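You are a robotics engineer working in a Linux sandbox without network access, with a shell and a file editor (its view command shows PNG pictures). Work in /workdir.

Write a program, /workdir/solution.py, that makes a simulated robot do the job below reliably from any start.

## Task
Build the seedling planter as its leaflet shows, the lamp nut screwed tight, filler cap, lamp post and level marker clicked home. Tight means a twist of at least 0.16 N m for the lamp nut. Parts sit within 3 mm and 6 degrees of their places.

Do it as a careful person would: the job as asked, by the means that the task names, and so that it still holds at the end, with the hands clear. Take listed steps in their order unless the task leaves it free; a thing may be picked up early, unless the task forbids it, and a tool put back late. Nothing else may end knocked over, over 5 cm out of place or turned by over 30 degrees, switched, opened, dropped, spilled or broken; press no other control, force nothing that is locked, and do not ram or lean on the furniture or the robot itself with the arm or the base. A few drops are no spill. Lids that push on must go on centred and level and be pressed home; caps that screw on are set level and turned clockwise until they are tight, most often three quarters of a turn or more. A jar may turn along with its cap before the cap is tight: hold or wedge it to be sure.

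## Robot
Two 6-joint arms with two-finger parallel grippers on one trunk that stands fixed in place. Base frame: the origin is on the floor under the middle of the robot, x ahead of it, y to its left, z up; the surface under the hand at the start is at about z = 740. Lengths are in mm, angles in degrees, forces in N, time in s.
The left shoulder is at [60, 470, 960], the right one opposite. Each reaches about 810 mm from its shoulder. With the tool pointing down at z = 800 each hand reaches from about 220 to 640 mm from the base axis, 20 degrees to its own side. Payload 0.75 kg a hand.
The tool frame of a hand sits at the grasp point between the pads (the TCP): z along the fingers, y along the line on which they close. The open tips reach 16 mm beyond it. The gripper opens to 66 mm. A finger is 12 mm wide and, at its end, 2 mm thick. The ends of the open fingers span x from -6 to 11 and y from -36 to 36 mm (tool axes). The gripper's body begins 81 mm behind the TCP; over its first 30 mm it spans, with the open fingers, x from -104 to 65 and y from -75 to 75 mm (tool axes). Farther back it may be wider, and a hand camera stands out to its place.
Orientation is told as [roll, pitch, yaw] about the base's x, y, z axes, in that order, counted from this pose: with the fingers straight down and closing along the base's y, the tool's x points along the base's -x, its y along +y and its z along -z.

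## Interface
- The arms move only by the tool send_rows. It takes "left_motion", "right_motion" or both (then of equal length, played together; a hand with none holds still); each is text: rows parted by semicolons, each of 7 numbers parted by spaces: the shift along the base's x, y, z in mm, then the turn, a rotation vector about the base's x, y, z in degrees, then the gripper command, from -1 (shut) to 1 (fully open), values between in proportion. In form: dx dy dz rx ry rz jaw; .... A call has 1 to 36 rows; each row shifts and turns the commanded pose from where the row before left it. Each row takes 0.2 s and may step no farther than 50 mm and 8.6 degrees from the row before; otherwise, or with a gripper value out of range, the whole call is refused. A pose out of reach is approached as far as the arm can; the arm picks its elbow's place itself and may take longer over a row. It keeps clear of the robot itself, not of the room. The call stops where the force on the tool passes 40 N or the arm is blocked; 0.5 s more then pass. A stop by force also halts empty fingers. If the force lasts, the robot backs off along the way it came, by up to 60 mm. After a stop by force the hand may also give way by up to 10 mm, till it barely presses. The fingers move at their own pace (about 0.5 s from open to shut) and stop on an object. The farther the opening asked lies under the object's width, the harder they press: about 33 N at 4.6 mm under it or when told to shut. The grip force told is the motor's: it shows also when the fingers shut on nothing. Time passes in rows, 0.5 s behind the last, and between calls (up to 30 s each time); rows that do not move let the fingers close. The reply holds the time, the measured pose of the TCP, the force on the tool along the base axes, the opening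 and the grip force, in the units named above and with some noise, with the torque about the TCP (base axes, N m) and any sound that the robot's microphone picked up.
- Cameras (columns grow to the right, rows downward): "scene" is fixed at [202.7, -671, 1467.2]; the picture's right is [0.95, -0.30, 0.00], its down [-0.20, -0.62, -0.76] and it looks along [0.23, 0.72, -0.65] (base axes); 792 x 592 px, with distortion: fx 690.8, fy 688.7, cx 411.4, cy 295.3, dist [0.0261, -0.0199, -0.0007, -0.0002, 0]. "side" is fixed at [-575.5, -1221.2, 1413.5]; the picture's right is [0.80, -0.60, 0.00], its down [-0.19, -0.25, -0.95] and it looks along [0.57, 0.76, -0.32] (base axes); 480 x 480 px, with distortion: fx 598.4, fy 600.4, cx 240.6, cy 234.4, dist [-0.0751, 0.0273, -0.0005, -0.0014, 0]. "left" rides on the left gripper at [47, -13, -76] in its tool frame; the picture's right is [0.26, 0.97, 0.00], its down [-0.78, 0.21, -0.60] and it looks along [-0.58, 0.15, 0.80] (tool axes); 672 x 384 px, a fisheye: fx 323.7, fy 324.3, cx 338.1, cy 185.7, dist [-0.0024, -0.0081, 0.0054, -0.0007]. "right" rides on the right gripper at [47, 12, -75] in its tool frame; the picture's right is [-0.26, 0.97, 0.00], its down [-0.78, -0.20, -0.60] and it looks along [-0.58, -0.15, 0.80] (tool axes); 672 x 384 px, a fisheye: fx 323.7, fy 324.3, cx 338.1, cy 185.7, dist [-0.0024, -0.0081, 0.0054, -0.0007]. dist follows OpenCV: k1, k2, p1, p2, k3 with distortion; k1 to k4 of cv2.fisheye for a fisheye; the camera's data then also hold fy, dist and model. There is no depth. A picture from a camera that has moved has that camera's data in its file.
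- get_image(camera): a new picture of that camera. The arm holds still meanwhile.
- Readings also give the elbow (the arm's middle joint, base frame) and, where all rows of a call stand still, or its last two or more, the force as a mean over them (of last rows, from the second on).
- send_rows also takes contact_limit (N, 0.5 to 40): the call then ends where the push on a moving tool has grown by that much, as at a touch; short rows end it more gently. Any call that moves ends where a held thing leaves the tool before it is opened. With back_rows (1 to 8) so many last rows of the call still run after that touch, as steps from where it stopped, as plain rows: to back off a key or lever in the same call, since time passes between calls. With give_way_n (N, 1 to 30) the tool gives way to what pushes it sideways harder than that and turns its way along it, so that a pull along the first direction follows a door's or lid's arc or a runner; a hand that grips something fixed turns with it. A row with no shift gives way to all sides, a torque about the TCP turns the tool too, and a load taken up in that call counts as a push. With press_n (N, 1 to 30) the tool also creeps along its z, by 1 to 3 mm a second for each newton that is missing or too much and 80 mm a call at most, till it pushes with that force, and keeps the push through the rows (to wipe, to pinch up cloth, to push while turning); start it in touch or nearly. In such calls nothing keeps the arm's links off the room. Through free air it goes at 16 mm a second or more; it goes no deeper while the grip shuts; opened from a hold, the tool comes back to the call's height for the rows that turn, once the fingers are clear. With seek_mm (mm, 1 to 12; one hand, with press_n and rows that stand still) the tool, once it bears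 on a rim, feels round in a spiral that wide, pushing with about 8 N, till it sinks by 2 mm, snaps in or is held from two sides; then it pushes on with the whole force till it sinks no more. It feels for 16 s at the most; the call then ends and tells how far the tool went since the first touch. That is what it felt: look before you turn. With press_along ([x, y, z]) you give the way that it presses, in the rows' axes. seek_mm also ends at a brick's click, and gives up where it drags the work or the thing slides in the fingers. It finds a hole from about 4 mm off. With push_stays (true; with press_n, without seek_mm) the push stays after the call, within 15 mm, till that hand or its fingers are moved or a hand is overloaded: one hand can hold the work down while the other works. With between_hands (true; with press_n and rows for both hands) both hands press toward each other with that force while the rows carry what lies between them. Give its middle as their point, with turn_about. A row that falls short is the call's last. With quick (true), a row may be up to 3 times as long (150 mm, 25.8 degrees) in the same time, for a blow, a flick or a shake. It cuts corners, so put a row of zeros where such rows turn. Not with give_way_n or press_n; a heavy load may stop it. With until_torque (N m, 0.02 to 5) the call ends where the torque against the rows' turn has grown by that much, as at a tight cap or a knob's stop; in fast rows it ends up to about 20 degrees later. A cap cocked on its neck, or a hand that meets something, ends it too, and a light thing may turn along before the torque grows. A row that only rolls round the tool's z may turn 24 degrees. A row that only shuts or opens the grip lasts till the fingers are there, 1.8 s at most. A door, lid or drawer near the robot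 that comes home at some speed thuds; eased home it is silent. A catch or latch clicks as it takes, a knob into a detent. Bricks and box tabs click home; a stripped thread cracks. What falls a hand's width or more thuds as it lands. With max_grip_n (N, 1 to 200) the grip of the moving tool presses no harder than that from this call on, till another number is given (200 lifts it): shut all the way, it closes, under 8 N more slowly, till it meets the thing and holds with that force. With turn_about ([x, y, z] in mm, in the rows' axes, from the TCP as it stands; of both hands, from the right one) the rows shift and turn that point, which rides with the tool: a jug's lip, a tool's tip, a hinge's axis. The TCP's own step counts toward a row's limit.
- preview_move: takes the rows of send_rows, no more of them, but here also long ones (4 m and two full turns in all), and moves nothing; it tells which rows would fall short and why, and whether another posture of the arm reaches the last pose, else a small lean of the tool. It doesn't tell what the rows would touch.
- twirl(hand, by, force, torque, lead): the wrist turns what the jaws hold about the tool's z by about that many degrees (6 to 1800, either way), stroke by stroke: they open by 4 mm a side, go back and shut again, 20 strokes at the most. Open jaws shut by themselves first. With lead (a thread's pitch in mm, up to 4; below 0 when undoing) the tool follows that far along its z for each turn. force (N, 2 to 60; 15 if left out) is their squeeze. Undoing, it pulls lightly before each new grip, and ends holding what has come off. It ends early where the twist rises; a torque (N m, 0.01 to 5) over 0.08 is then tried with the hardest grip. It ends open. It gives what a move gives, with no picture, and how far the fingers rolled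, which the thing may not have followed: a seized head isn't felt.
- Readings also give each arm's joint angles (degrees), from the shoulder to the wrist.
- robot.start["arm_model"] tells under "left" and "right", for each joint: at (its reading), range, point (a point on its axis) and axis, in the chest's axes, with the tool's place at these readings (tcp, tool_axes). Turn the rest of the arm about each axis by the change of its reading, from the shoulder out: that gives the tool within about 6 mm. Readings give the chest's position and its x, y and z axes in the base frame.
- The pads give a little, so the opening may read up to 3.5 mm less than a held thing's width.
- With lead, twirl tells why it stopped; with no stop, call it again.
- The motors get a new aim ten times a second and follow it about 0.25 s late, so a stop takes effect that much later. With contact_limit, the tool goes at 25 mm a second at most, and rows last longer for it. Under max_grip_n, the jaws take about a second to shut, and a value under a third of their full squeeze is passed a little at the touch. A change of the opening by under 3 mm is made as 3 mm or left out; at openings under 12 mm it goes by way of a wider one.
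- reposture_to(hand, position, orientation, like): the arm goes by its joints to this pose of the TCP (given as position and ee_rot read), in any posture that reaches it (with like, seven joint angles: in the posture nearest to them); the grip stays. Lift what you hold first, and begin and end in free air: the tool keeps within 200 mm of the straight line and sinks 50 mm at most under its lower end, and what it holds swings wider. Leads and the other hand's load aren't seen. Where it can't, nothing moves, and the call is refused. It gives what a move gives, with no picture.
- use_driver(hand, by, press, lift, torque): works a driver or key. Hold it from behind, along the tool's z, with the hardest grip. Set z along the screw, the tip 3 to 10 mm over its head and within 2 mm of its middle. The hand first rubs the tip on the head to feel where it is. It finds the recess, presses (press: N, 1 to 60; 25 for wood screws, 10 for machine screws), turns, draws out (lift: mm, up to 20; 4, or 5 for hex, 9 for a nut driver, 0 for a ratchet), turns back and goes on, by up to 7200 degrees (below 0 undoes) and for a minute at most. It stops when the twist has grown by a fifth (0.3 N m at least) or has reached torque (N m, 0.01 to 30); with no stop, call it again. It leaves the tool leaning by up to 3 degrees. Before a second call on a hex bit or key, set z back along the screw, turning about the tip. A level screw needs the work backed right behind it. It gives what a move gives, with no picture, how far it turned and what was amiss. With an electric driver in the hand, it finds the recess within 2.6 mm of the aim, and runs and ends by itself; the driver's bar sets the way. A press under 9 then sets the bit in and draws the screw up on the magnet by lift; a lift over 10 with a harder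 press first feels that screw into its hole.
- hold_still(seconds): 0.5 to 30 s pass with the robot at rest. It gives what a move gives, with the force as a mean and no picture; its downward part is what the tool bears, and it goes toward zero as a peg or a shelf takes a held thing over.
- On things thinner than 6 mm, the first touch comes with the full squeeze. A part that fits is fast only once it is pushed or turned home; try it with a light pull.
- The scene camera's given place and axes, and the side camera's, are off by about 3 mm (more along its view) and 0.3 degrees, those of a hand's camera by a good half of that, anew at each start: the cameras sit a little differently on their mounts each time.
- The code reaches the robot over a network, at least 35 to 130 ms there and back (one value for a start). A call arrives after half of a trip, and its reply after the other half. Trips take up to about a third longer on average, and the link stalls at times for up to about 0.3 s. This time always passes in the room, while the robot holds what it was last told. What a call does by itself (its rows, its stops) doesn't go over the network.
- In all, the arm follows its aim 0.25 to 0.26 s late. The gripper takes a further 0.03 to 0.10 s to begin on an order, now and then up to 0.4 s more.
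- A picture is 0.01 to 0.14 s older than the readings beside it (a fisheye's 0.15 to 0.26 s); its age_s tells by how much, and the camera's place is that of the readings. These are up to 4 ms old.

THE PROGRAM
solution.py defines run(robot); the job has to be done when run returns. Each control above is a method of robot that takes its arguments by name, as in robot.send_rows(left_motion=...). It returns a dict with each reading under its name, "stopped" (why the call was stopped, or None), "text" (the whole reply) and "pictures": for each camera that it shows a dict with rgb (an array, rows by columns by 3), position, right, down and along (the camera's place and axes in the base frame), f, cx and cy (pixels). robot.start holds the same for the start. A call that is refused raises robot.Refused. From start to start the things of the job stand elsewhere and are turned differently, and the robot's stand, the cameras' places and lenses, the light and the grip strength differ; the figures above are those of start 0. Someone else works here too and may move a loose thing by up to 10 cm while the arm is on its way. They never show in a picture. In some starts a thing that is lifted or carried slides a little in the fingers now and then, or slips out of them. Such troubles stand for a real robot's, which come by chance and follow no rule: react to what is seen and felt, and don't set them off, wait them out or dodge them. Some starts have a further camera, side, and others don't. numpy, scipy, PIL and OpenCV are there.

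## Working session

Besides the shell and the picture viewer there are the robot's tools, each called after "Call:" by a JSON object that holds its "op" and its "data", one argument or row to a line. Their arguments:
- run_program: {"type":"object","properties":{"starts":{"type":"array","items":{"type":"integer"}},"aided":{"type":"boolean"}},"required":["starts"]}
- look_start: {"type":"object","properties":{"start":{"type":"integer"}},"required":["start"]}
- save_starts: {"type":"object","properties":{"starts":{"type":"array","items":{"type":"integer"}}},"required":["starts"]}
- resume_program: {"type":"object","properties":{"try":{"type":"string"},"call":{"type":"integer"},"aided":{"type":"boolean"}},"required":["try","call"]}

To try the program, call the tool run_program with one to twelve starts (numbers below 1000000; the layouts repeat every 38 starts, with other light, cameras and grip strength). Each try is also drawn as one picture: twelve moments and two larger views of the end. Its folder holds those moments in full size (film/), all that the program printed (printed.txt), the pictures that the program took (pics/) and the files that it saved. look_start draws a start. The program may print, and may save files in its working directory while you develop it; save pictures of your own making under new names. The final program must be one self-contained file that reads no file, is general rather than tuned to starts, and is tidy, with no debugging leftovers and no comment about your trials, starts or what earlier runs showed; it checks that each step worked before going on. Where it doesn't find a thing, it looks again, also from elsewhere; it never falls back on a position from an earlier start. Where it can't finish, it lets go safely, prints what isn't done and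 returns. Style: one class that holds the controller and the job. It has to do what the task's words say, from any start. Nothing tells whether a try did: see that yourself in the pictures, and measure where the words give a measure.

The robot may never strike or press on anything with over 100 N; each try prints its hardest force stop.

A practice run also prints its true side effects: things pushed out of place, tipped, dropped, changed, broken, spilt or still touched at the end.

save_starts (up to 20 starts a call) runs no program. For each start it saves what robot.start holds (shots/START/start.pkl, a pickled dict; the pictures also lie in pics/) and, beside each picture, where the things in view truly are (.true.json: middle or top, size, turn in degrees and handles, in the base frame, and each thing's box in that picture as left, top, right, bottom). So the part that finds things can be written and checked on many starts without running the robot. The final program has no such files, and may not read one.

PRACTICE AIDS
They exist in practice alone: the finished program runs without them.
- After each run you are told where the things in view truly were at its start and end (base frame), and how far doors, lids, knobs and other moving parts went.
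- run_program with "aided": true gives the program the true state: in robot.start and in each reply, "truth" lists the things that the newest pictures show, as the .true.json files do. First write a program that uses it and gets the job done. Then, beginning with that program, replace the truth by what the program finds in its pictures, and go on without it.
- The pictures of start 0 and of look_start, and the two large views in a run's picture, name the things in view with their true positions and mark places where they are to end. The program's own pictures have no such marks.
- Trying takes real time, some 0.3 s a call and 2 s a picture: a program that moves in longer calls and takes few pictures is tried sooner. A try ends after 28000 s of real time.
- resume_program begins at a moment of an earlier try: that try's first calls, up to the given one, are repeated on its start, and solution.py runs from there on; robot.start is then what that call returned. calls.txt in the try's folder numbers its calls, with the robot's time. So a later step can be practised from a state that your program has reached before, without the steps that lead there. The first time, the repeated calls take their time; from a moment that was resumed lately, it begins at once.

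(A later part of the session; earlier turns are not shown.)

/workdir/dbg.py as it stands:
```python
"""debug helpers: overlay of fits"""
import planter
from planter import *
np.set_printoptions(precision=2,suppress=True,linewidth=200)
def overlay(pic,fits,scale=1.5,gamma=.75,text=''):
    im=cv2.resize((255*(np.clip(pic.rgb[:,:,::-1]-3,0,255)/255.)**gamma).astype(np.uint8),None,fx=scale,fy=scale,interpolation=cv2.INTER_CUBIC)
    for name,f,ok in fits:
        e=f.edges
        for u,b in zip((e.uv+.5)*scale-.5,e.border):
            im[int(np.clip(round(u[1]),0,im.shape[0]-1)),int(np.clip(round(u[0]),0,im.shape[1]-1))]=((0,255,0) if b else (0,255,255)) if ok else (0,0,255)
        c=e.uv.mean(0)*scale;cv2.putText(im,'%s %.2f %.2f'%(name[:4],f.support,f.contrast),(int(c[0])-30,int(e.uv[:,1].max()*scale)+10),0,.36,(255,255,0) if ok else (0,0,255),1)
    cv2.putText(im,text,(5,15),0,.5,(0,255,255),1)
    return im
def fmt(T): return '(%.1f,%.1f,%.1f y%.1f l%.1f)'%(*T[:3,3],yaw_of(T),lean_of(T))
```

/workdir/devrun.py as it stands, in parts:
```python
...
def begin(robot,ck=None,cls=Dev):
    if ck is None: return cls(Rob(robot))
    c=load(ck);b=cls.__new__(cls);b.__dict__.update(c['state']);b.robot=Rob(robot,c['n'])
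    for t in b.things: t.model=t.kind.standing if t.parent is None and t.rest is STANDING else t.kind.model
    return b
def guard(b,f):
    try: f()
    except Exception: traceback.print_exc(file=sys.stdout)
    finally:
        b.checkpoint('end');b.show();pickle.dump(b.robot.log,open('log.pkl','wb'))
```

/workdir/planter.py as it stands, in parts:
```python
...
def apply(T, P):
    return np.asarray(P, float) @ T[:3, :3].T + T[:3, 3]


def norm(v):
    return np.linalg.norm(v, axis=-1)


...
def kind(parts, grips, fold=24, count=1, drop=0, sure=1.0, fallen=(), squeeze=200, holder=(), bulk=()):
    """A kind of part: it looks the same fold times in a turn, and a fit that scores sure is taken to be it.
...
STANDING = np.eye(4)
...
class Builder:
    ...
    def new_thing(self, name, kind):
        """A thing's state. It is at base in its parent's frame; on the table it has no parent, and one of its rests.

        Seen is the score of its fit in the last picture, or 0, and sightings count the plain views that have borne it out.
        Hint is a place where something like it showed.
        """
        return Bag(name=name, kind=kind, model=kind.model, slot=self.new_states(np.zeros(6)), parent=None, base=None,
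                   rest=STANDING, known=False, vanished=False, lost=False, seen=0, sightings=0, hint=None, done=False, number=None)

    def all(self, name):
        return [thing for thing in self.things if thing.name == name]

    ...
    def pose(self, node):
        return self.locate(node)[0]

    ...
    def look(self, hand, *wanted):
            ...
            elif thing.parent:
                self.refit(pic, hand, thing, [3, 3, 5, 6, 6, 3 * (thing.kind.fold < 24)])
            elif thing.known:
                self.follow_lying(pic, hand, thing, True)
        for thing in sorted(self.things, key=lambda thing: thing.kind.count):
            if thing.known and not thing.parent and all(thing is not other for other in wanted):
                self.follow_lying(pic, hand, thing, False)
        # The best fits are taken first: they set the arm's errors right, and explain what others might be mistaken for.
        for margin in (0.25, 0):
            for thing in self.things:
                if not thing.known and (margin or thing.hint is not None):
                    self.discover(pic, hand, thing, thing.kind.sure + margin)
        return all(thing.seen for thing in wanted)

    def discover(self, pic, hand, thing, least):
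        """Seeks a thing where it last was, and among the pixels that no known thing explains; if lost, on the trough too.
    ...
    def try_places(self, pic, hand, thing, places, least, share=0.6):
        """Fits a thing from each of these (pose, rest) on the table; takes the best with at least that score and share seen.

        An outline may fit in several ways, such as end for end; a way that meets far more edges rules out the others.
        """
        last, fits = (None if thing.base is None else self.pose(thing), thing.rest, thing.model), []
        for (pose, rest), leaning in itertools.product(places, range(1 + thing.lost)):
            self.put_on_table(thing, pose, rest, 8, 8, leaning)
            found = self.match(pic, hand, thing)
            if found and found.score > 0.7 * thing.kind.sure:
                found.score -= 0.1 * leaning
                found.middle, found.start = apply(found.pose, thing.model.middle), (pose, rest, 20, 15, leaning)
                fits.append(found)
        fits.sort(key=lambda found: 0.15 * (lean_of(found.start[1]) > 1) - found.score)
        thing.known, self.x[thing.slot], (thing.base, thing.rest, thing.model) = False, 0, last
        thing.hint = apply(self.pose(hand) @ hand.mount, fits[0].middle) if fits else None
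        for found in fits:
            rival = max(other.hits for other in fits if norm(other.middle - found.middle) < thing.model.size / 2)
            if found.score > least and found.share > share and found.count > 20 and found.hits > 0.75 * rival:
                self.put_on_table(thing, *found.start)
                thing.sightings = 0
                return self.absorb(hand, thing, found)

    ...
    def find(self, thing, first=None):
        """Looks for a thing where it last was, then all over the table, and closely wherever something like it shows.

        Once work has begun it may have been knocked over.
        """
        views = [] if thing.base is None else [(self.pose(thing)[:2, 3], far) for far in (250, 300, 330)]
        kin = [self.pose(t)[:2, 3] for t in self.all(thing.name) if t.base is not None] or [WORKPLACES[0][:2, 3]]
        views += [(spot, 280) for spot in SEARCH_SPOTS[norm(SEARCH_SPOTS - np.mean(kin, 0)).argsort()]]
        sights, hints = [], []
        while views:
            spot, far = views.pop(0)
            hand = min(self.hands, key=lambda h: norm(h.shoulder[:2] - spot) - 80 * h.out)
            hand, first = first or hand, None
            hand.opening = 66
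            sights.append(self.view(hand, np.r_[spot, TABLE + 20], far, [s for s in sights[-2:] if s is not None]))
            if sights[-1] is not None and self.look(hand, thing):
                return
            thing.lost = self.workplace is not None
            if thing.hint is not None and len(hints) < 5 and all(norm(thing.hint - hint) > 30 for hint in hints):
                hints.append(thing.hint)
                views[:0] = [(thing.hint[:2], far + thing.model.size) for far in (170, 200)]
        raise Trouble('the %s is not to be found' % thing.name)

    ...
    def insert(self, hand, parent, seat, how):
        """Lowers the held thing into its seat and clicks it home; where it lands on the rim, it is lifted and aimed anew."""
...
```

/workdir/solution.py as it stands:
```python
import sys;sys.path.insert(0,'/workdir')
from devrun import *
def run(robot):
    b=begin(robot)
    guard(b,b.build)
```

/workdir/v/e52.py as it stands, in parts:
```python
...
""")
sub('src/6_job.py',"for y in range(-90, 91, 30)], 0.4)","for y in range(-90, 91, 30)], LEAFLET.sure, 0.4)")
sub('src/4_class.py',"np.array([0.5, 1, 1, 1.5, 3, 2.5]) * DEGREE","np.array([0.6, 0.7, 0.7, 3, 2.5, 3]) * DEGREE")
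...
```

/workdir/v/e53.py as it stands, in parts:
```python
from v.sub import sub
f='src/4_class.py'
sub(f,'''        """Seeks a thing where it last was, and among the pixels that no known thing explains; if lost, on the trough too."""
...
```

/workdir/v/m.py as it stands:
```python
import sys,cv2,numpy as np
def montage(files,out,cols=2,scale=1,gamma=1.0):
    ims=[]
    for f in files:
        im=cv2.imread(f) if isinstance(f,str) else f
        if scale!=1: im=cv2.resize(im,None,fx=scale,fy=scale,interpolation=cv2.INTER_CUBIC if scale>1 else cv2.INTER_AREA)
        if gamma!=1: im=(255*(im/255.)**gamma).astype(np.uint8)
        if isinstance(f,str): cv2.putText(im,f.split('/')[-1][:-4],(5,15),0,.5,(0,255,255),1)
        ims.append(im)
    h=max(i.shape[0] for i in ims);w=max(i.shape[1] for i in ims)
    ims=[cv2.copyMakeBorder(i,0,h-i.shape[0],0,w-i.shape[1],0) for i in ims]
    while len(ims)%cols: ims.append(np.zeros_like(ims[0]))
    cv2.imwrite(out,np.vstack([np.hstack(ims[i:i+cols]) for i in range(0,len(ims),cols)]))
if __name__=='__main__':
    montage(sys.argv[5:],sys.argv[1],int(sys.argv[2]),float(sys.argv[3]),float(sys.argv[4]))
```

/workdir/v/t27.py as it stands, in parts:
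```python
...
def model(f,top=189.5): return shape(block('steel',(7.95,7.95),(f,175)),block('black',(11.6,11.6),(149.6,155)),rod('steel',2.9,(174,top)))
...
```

View /workdir/v/a.png

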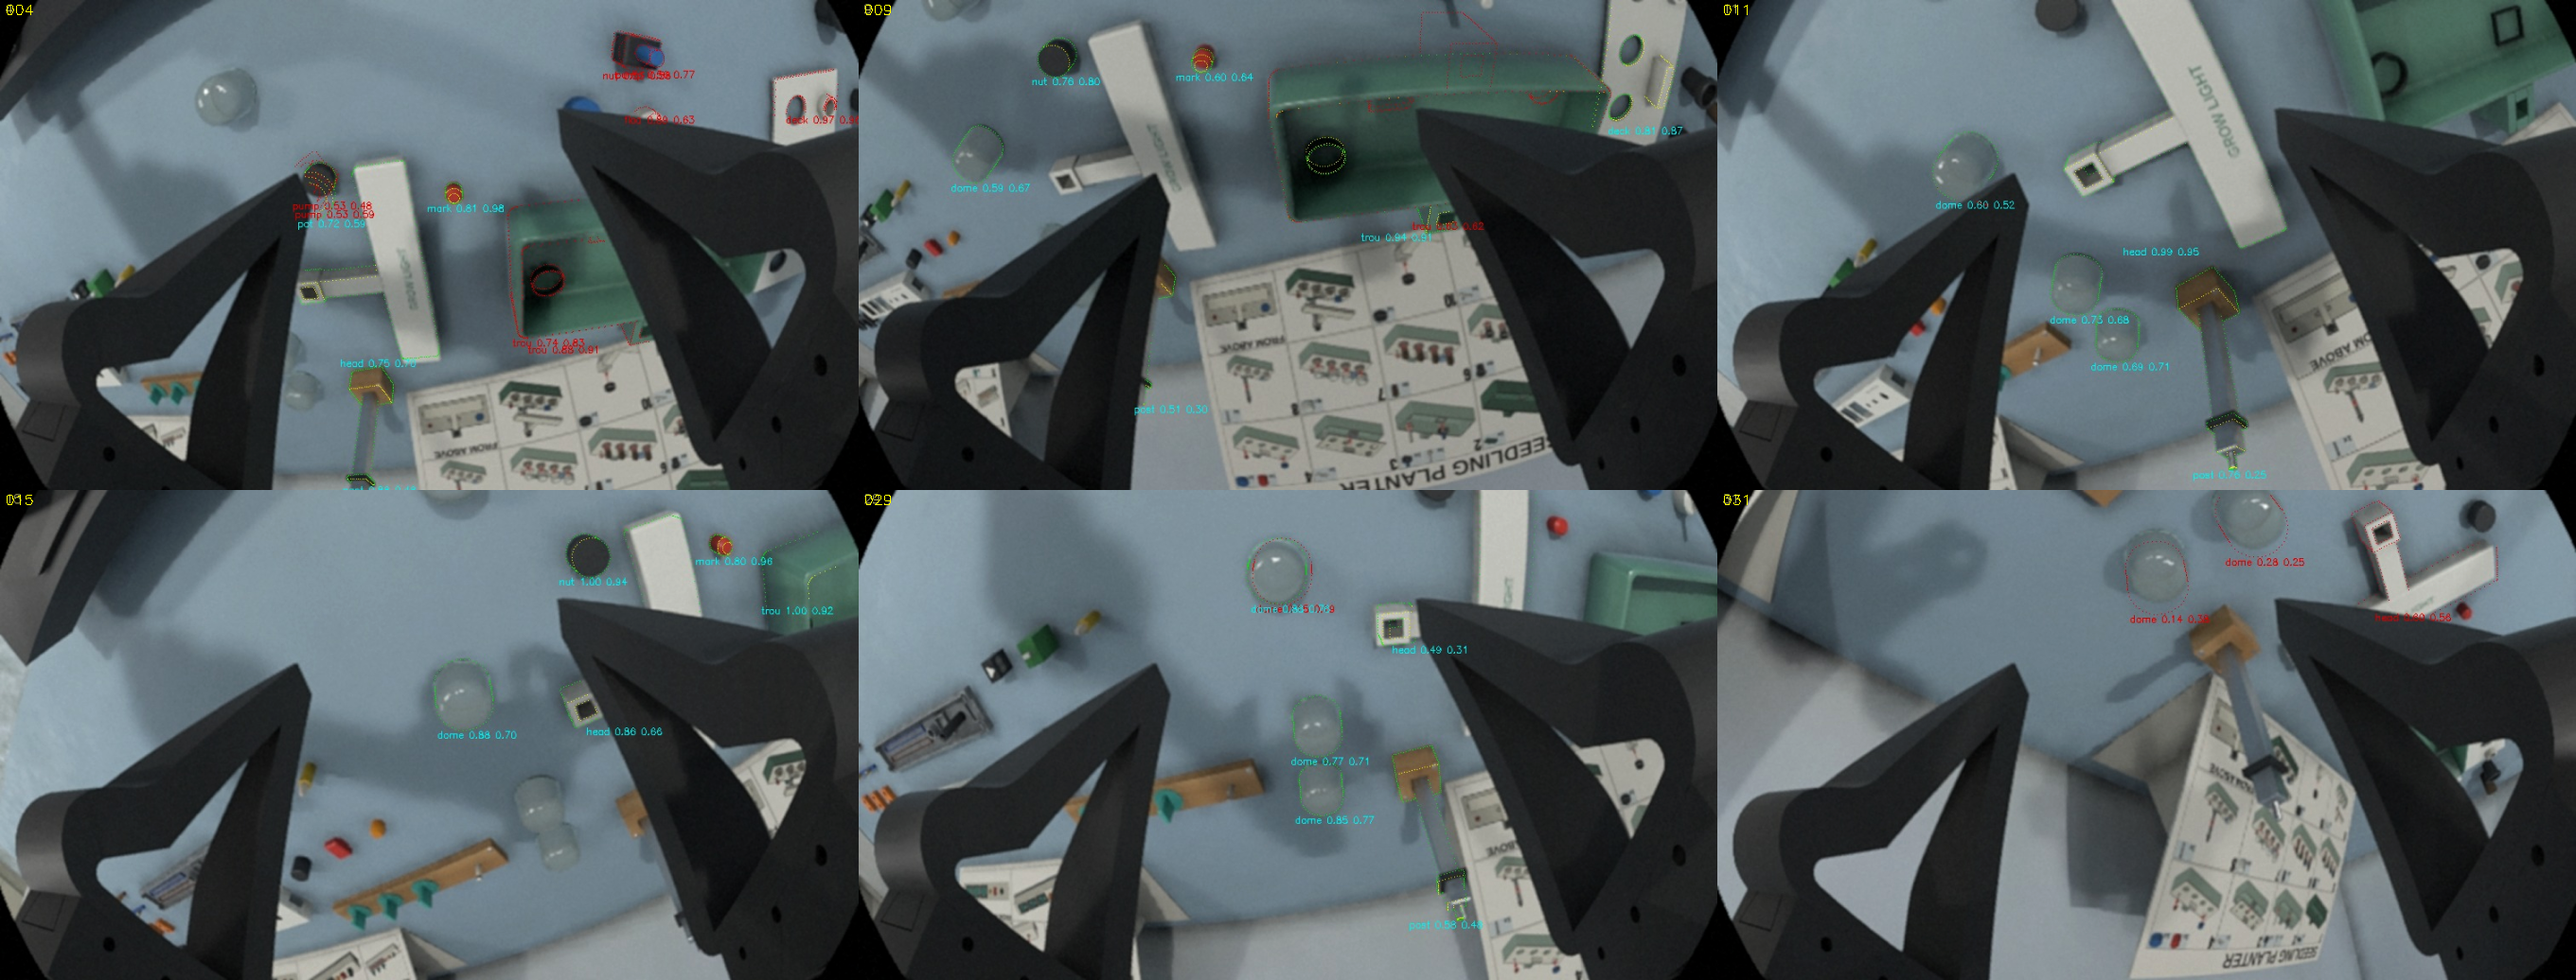

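```bash
cd /workdir && cat v/t41.py; cat > v/t45.py <<'E'
import sys;sys.path.insert(0,'/workdir')
import v.resurvey as RS
from v.replay import *
import planter
name=sys.argv[2];N=[int(a) for a in sys.argv[3:]]
class Q(RS.Quiet):
    def try_places(s,pic,h,t,places,least,share=.6):
        s.dbg=t.name==name and s.robot.n in N
        if s.dbg:
            print('n',s.robot.n,'places',[p[0][:2,3].round(0) for p in places],'least',least)
            cv2.imwrite('v/c%d.png'%s.robot.n,np.hstack([pic.rgb[...,::-1].clip(0,255),np.dstack([pic.chance[t.model.colours[1]]*255]*3)]).astype(np.uint8))
        super().try_places(pic,h,t,places,least,share);s.dbg=False
    def match(s,pic,h,t):
        f=super().match(pic,h,t)
        if getattr(s,'dbg',0) and f: print('   ',s.pose(t)[:2,3].round(0),'score %.2f sup %.2f con %.2f share %.2f count %d hits %d'%(f.score,f.support,f.contrast,f.share,f.count,f.hits))
        return f
RS.Quiet=Q
os.environ['END']=str(max(N))
print(RS.one('runs/'+sys.argv[1]))
E
OMP_NUM_THREADS=1 python v/t45.py 037_start63 dome 4 35 37 39;R=runs/037_start63/ov; python v/m.py v/a.png 2 0.8 1.2 v/c4.png v/c35.png v/c37.png v/c39.png
```

```text
"""re-discover: run n name [lost]"""
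import sys;sys.path.insert(0,'/workdir')
from v.replay import *
run=glob.glob('runs/%s*'%sys.argv[1])[0];F=Fake(run);out=[]
for a in sys.argv[2:]:
    n,name,*k=a.split(':');b,h=restore(run,int(n),F)
    t=next((t for t in b.all(name) if not t.known),b.the(name));t.known=False;t.lost=bool(k);t0=time.time()
    b.discover(b.pic,h,t,t.kind.sure)
    print(a,t.known,fmt(b.pose(t)) if t.known else '',['%.2f/%d'%(e[1].score,e[1].hits)+'*'*e[2] for e in b.fits if e[1].score>.7],'%.1fs'%(time.time()-t0))
n 4 places [array([ 306., -284.]), array([ 683., -392.])] least 0.85
    [ 306. -284.] score 0.63 sup 0.42 con 0.42 share 1.00 count 74 hits 31
n 4 places [array([ 306., -284.]), array([ 683., -392.])] least 0.85
    [ 306. -284.] score 0.63 sup 0.42 con 0.42 share 1.00 count 74 hits 31
n 4 places [array([ 306., -284.]), array([ 683., -392.])] least 0.85
    [ 306. -284.] score 0.63 sup 0.42 con 0.42 share 1.00 count 74 hits 31
n 4 places [array([ 306., -284.]), array([ 683., -392.])] least 0.85
    [ 306. -284.] score 0.63 sup 0.42 con 0.42 share 1.00 count 74 hits 31
n 4 places [array([ 302., -280.]), array([ 675., -388.])] least 0.6
    [ 302. -280.] score 0.59 sup 0.38 con 0.42 share 1.00 count 74 hits 28
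n 4 places [array([ 302., -280.]), array([ 675., -388.])] least 0.6
    [ 302. -280.] score 0.59 sup 0.38 con 0.42 share 1.00 count 74 hits 28
n 4 places [array([ 302., -280.]), array([ 675., -388.])] least 0.6
    [ 302. -280.] score 0.59 sup 0.38 con 0.42 share 1.00 count 74 hits 28
n 4 places [array([ 302., -280.]), array([ 675., -388.])] least 0.6
    [ 302. -280.] score 0.59 sup 0.38 con 0.42 share 1.00 count 74 hits 28
n 35 places [array([ 310., -280.])] least 0.85
    [ 310. -280.] score 0.40 sup 0.20 con 0.40 share 1.00 count 74 hits 15
n 37 places [] least 0.85
n 39 places [] least 0.85
037_start63 cpu 13 err [-1. 12.] sd [5. 2.] missing ['dome'] BAD [] 4:-cap(430,13)
```

View /workdir/v/a.png

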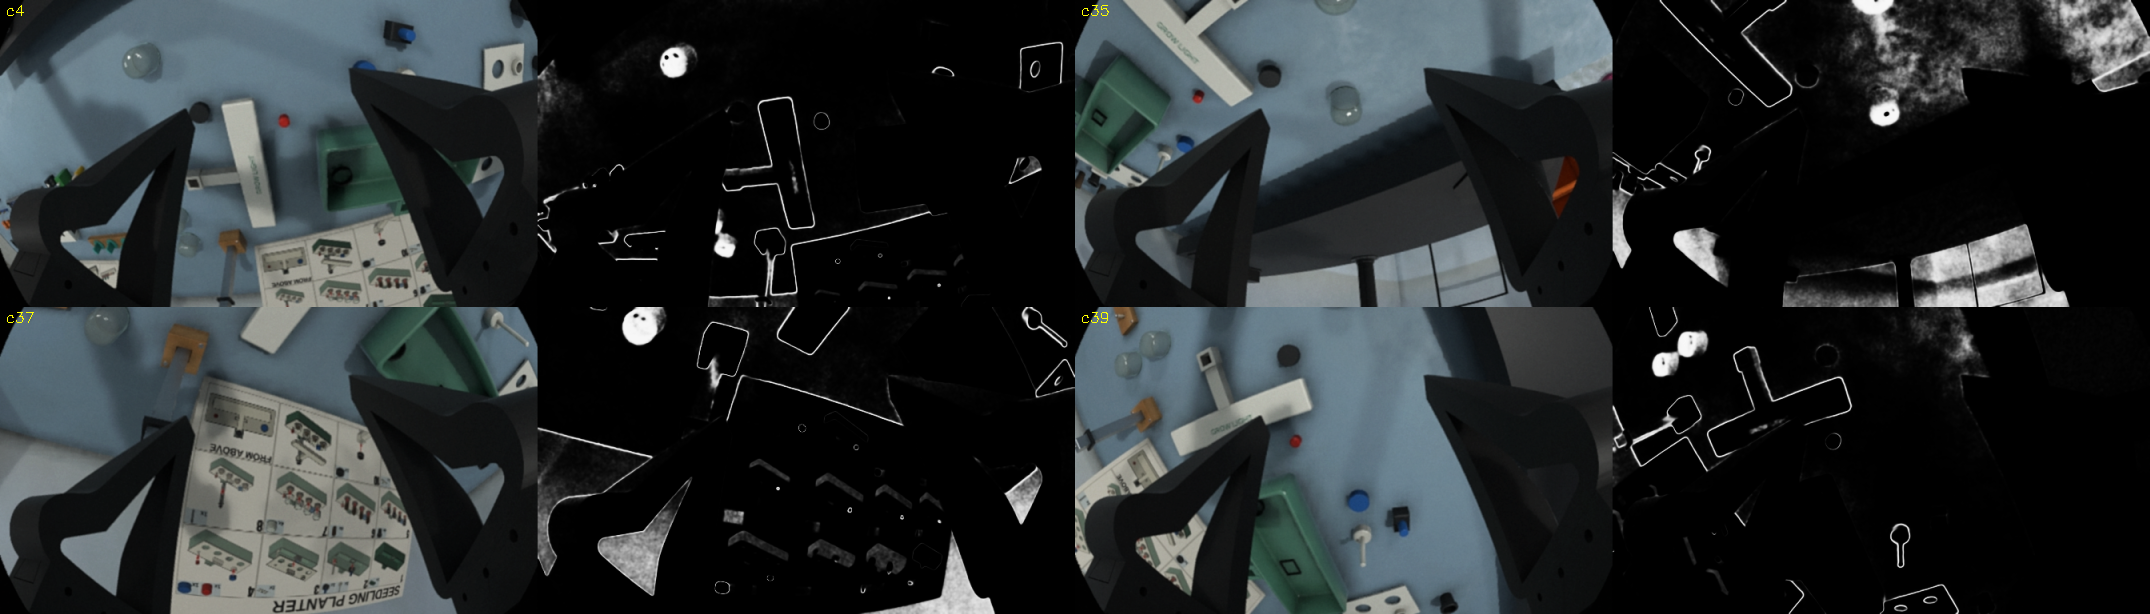

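```bash
cd /workdir && cat > v/e54.py <<'E'
from v.sub import sub
f='src/4_class.py'
sub(f,'''        Hint is a place where something like it showed.
''','''        Hints are the places where something like it has shown while it was missing.
''')
sub(f,'''rest=STANDING, known=False, vanished=False, lost=False, seen=0, sightings=0, hint=None, done=False, number=None)''',
'''rest=STANDING, known=False, vanished=False, lost=False, seen=0, sightings=0, hints=[], done=False, number=None)''')
sub(f,'''        for margin in (0.25, 0):
            for thing in self.things:
                if not thing.known and (margin or thing.hint is not None):
                    self.discover(pic, hand, thing, thing.kind.sure + margin)
''','''        missing = [(thing, len(thing.hints)) for thing in self.things if not thing.known]
        for margin in (0.25, 0):
            for thing, hints_before in missing:
                if not thing.known and (margin or len(thing.hints) > hints_before):
                    self.discover(pic, hand, thing, thing.kind.sure + margin)
''')
sub(f,'''            if found and found.score > 0.7 * thing.kind.sure:
''','''            if found and found.score > thing.kind.sure - 0.3:
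''')
sub(f,'''        thing.hint = apply(self.pose(hand) @ hand.mount, fits[0].middle) if fits else None
''','''        thing.hints += [apply(self.pose(hand) @ hand.mount, found.middle) for found in fits[::-1]]
''')
sub(f,'''                thing.sightings = 0
''','''                thing.sightings, thing.hints = 0, []
''')
f='src/6_job.py'
sub(f,'''        sights, hints = [], []
        while views:''','''        sights, followed = [], []
        while views:''')
sub(f,'''            if thing.hint is not None and len(hints) < 5 and all(norm(thing.hint - hint) > 30 for hint in hints):
                hints.append(thing.hint)
                views[:0] = [(thing.hint[:2], far + thing.model.size) for far in (170, 200)]
''','''            explained = followed + [apply(self.pose(t), t.model.middle) for t in self.things if t.known and not t.parent]
            hints = [hint for hint in thing.hints if all(norm(hint - place) > 25 for place in explained)]
            if hints and len(followed) < 6:
                followed.append(hints[-1])
                views[:0] = [(hints[-1][:2], far + thing.model.size) for far in (170, 200)]
''')
E
PYTHONPATH=. python v/e54.py && ./build.sh && grep -n "\.hint\b" planter.py v/*.py devrun.py | grep -v "v/e" ; OMP_NUM_THREADS=1 timeout 500 python v/dry.py 3 | tail -5 | cut -c1-200; cat v/replay.py
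```

```text
3 t=826 pics=129 cpu=28 pumL2/20P floL0/0P capL0/-10P marR0/0P pumL2/-20 capR1/-20 potL4/-45 domR1/-20 posR1/-30P domR3/-38
"""offline re-look: usage run call... ; uses saved state before/after"""
import sys;sys.path.insert(0,'/workdir')
from devrun import *
import glob
from PIL import Image
class Fake:
    def __init__(s,run):
        s.run=run;s.log={l['n']:l for l in pickle.load(open(run+'/log.pkl','rb'))};s.n=0
        files=sorted([f for f in glob.glob(run+'/pics/*.png') if 'left' in f or 'right' in f],key=lambda f:int(os.path.basename(f).split('_')[0]))
        calls=[n for n in sorted(s.log) if s.log[n]['name']=='get_image' and s.log[n]['kw']['camera'] in('left','right')]
        s.files=dict(zip(calls,files[-len(calls):]))
    def get_image(s,camera):
        l=s.log[s.n];p=dict(l['pic'][camera]);assert camera in s.files[s.n]
        p['rgb']=np.array(Image.open(s.files[s.n]).convert('RGB'));return {'pictures':{camera:p}}
def restore(run,n,fake=None):
    c=load('%s/ov/%03d.pkl'%(run,n));b=Dev.__new__(Dev);b.__dict__.update(c['state']);b.robot=fake or Fake(run);b.robot.n=n
    for t in b.things: t.__dict__.setdefault('sightings',1);t.__dict__.setdefault('hint',None)
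    h=[h for h in b.hands if h.name==c['h']][0];b.photograph(h)
    return b,h
def zoom(pic,uv,size=360,gain=1.5,extra=None,pad=.65):
    c=(uv.min(0)+uv.max(0))/2;h=np.ptp(uv,axis=0).max()*pad;k=size/2/h
    im=cv2.warpAffine((255*np.clip(pic.rgb[:,:,::-1]/255*gain,0,1)**.8).astype(np.uint8),np.array([[k,0,size/2-k*c[0]],[0,k,size/2-k*c[1]]]),(size,size),flags=cv2.INTER_CUBIC)
    for u in (uv-c)*k+size/2: cv2.circle(im,(int(round(u[0])),int(round(u[1]))),1,(0,0,255),-1)
    if extra is not None:
        for u in (extra-c)*k+size/2: cv2.circle(im,(int(round(u[0])),int(round(u[1]))),1,(0,255,0),-1)
    return im
```

```bash
cd /workdir && cat > dev_solution.py <<'E'
import sys;sys.path.insert(0,'/workdir')
from devrun import *
def run(robot):
    out=sys.stdout;sys.stdout=open('dev.txt','w')
    try:
        b=begin(robot)
        guard(b,b.build)
    finally:
        sys.stdout.close();sys.stdout=out
        print(''.join(l[:100] for l in open('dev.txt') if l.startswith(('Trouble','The ','Not done','Traceback')))[-500:])
E
cp dev_solution.py solution.py
cat > v/s.sh <<'E'
#!/bin/sh
for d in /workdir/runs/$1*; do echo "== $d"; f=$d/dev.txt; [ -f $f ] || f=$d/printed.txt; grep -v "  drive\|  roll" $f | cut -c1-${2:-170} | grep "Trouble\|PICK\|SET\|LOST\|STOP\|thud\|crack\|!\|rror\|Not done\|built\|CHECKPOINT end\|reach"; done
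E
sed -i "s/t.__dict__.setdefault('hint',None)/t.__dict__.setdefault('hints',[])/" v/replay.py
```

```text
(no output)
```

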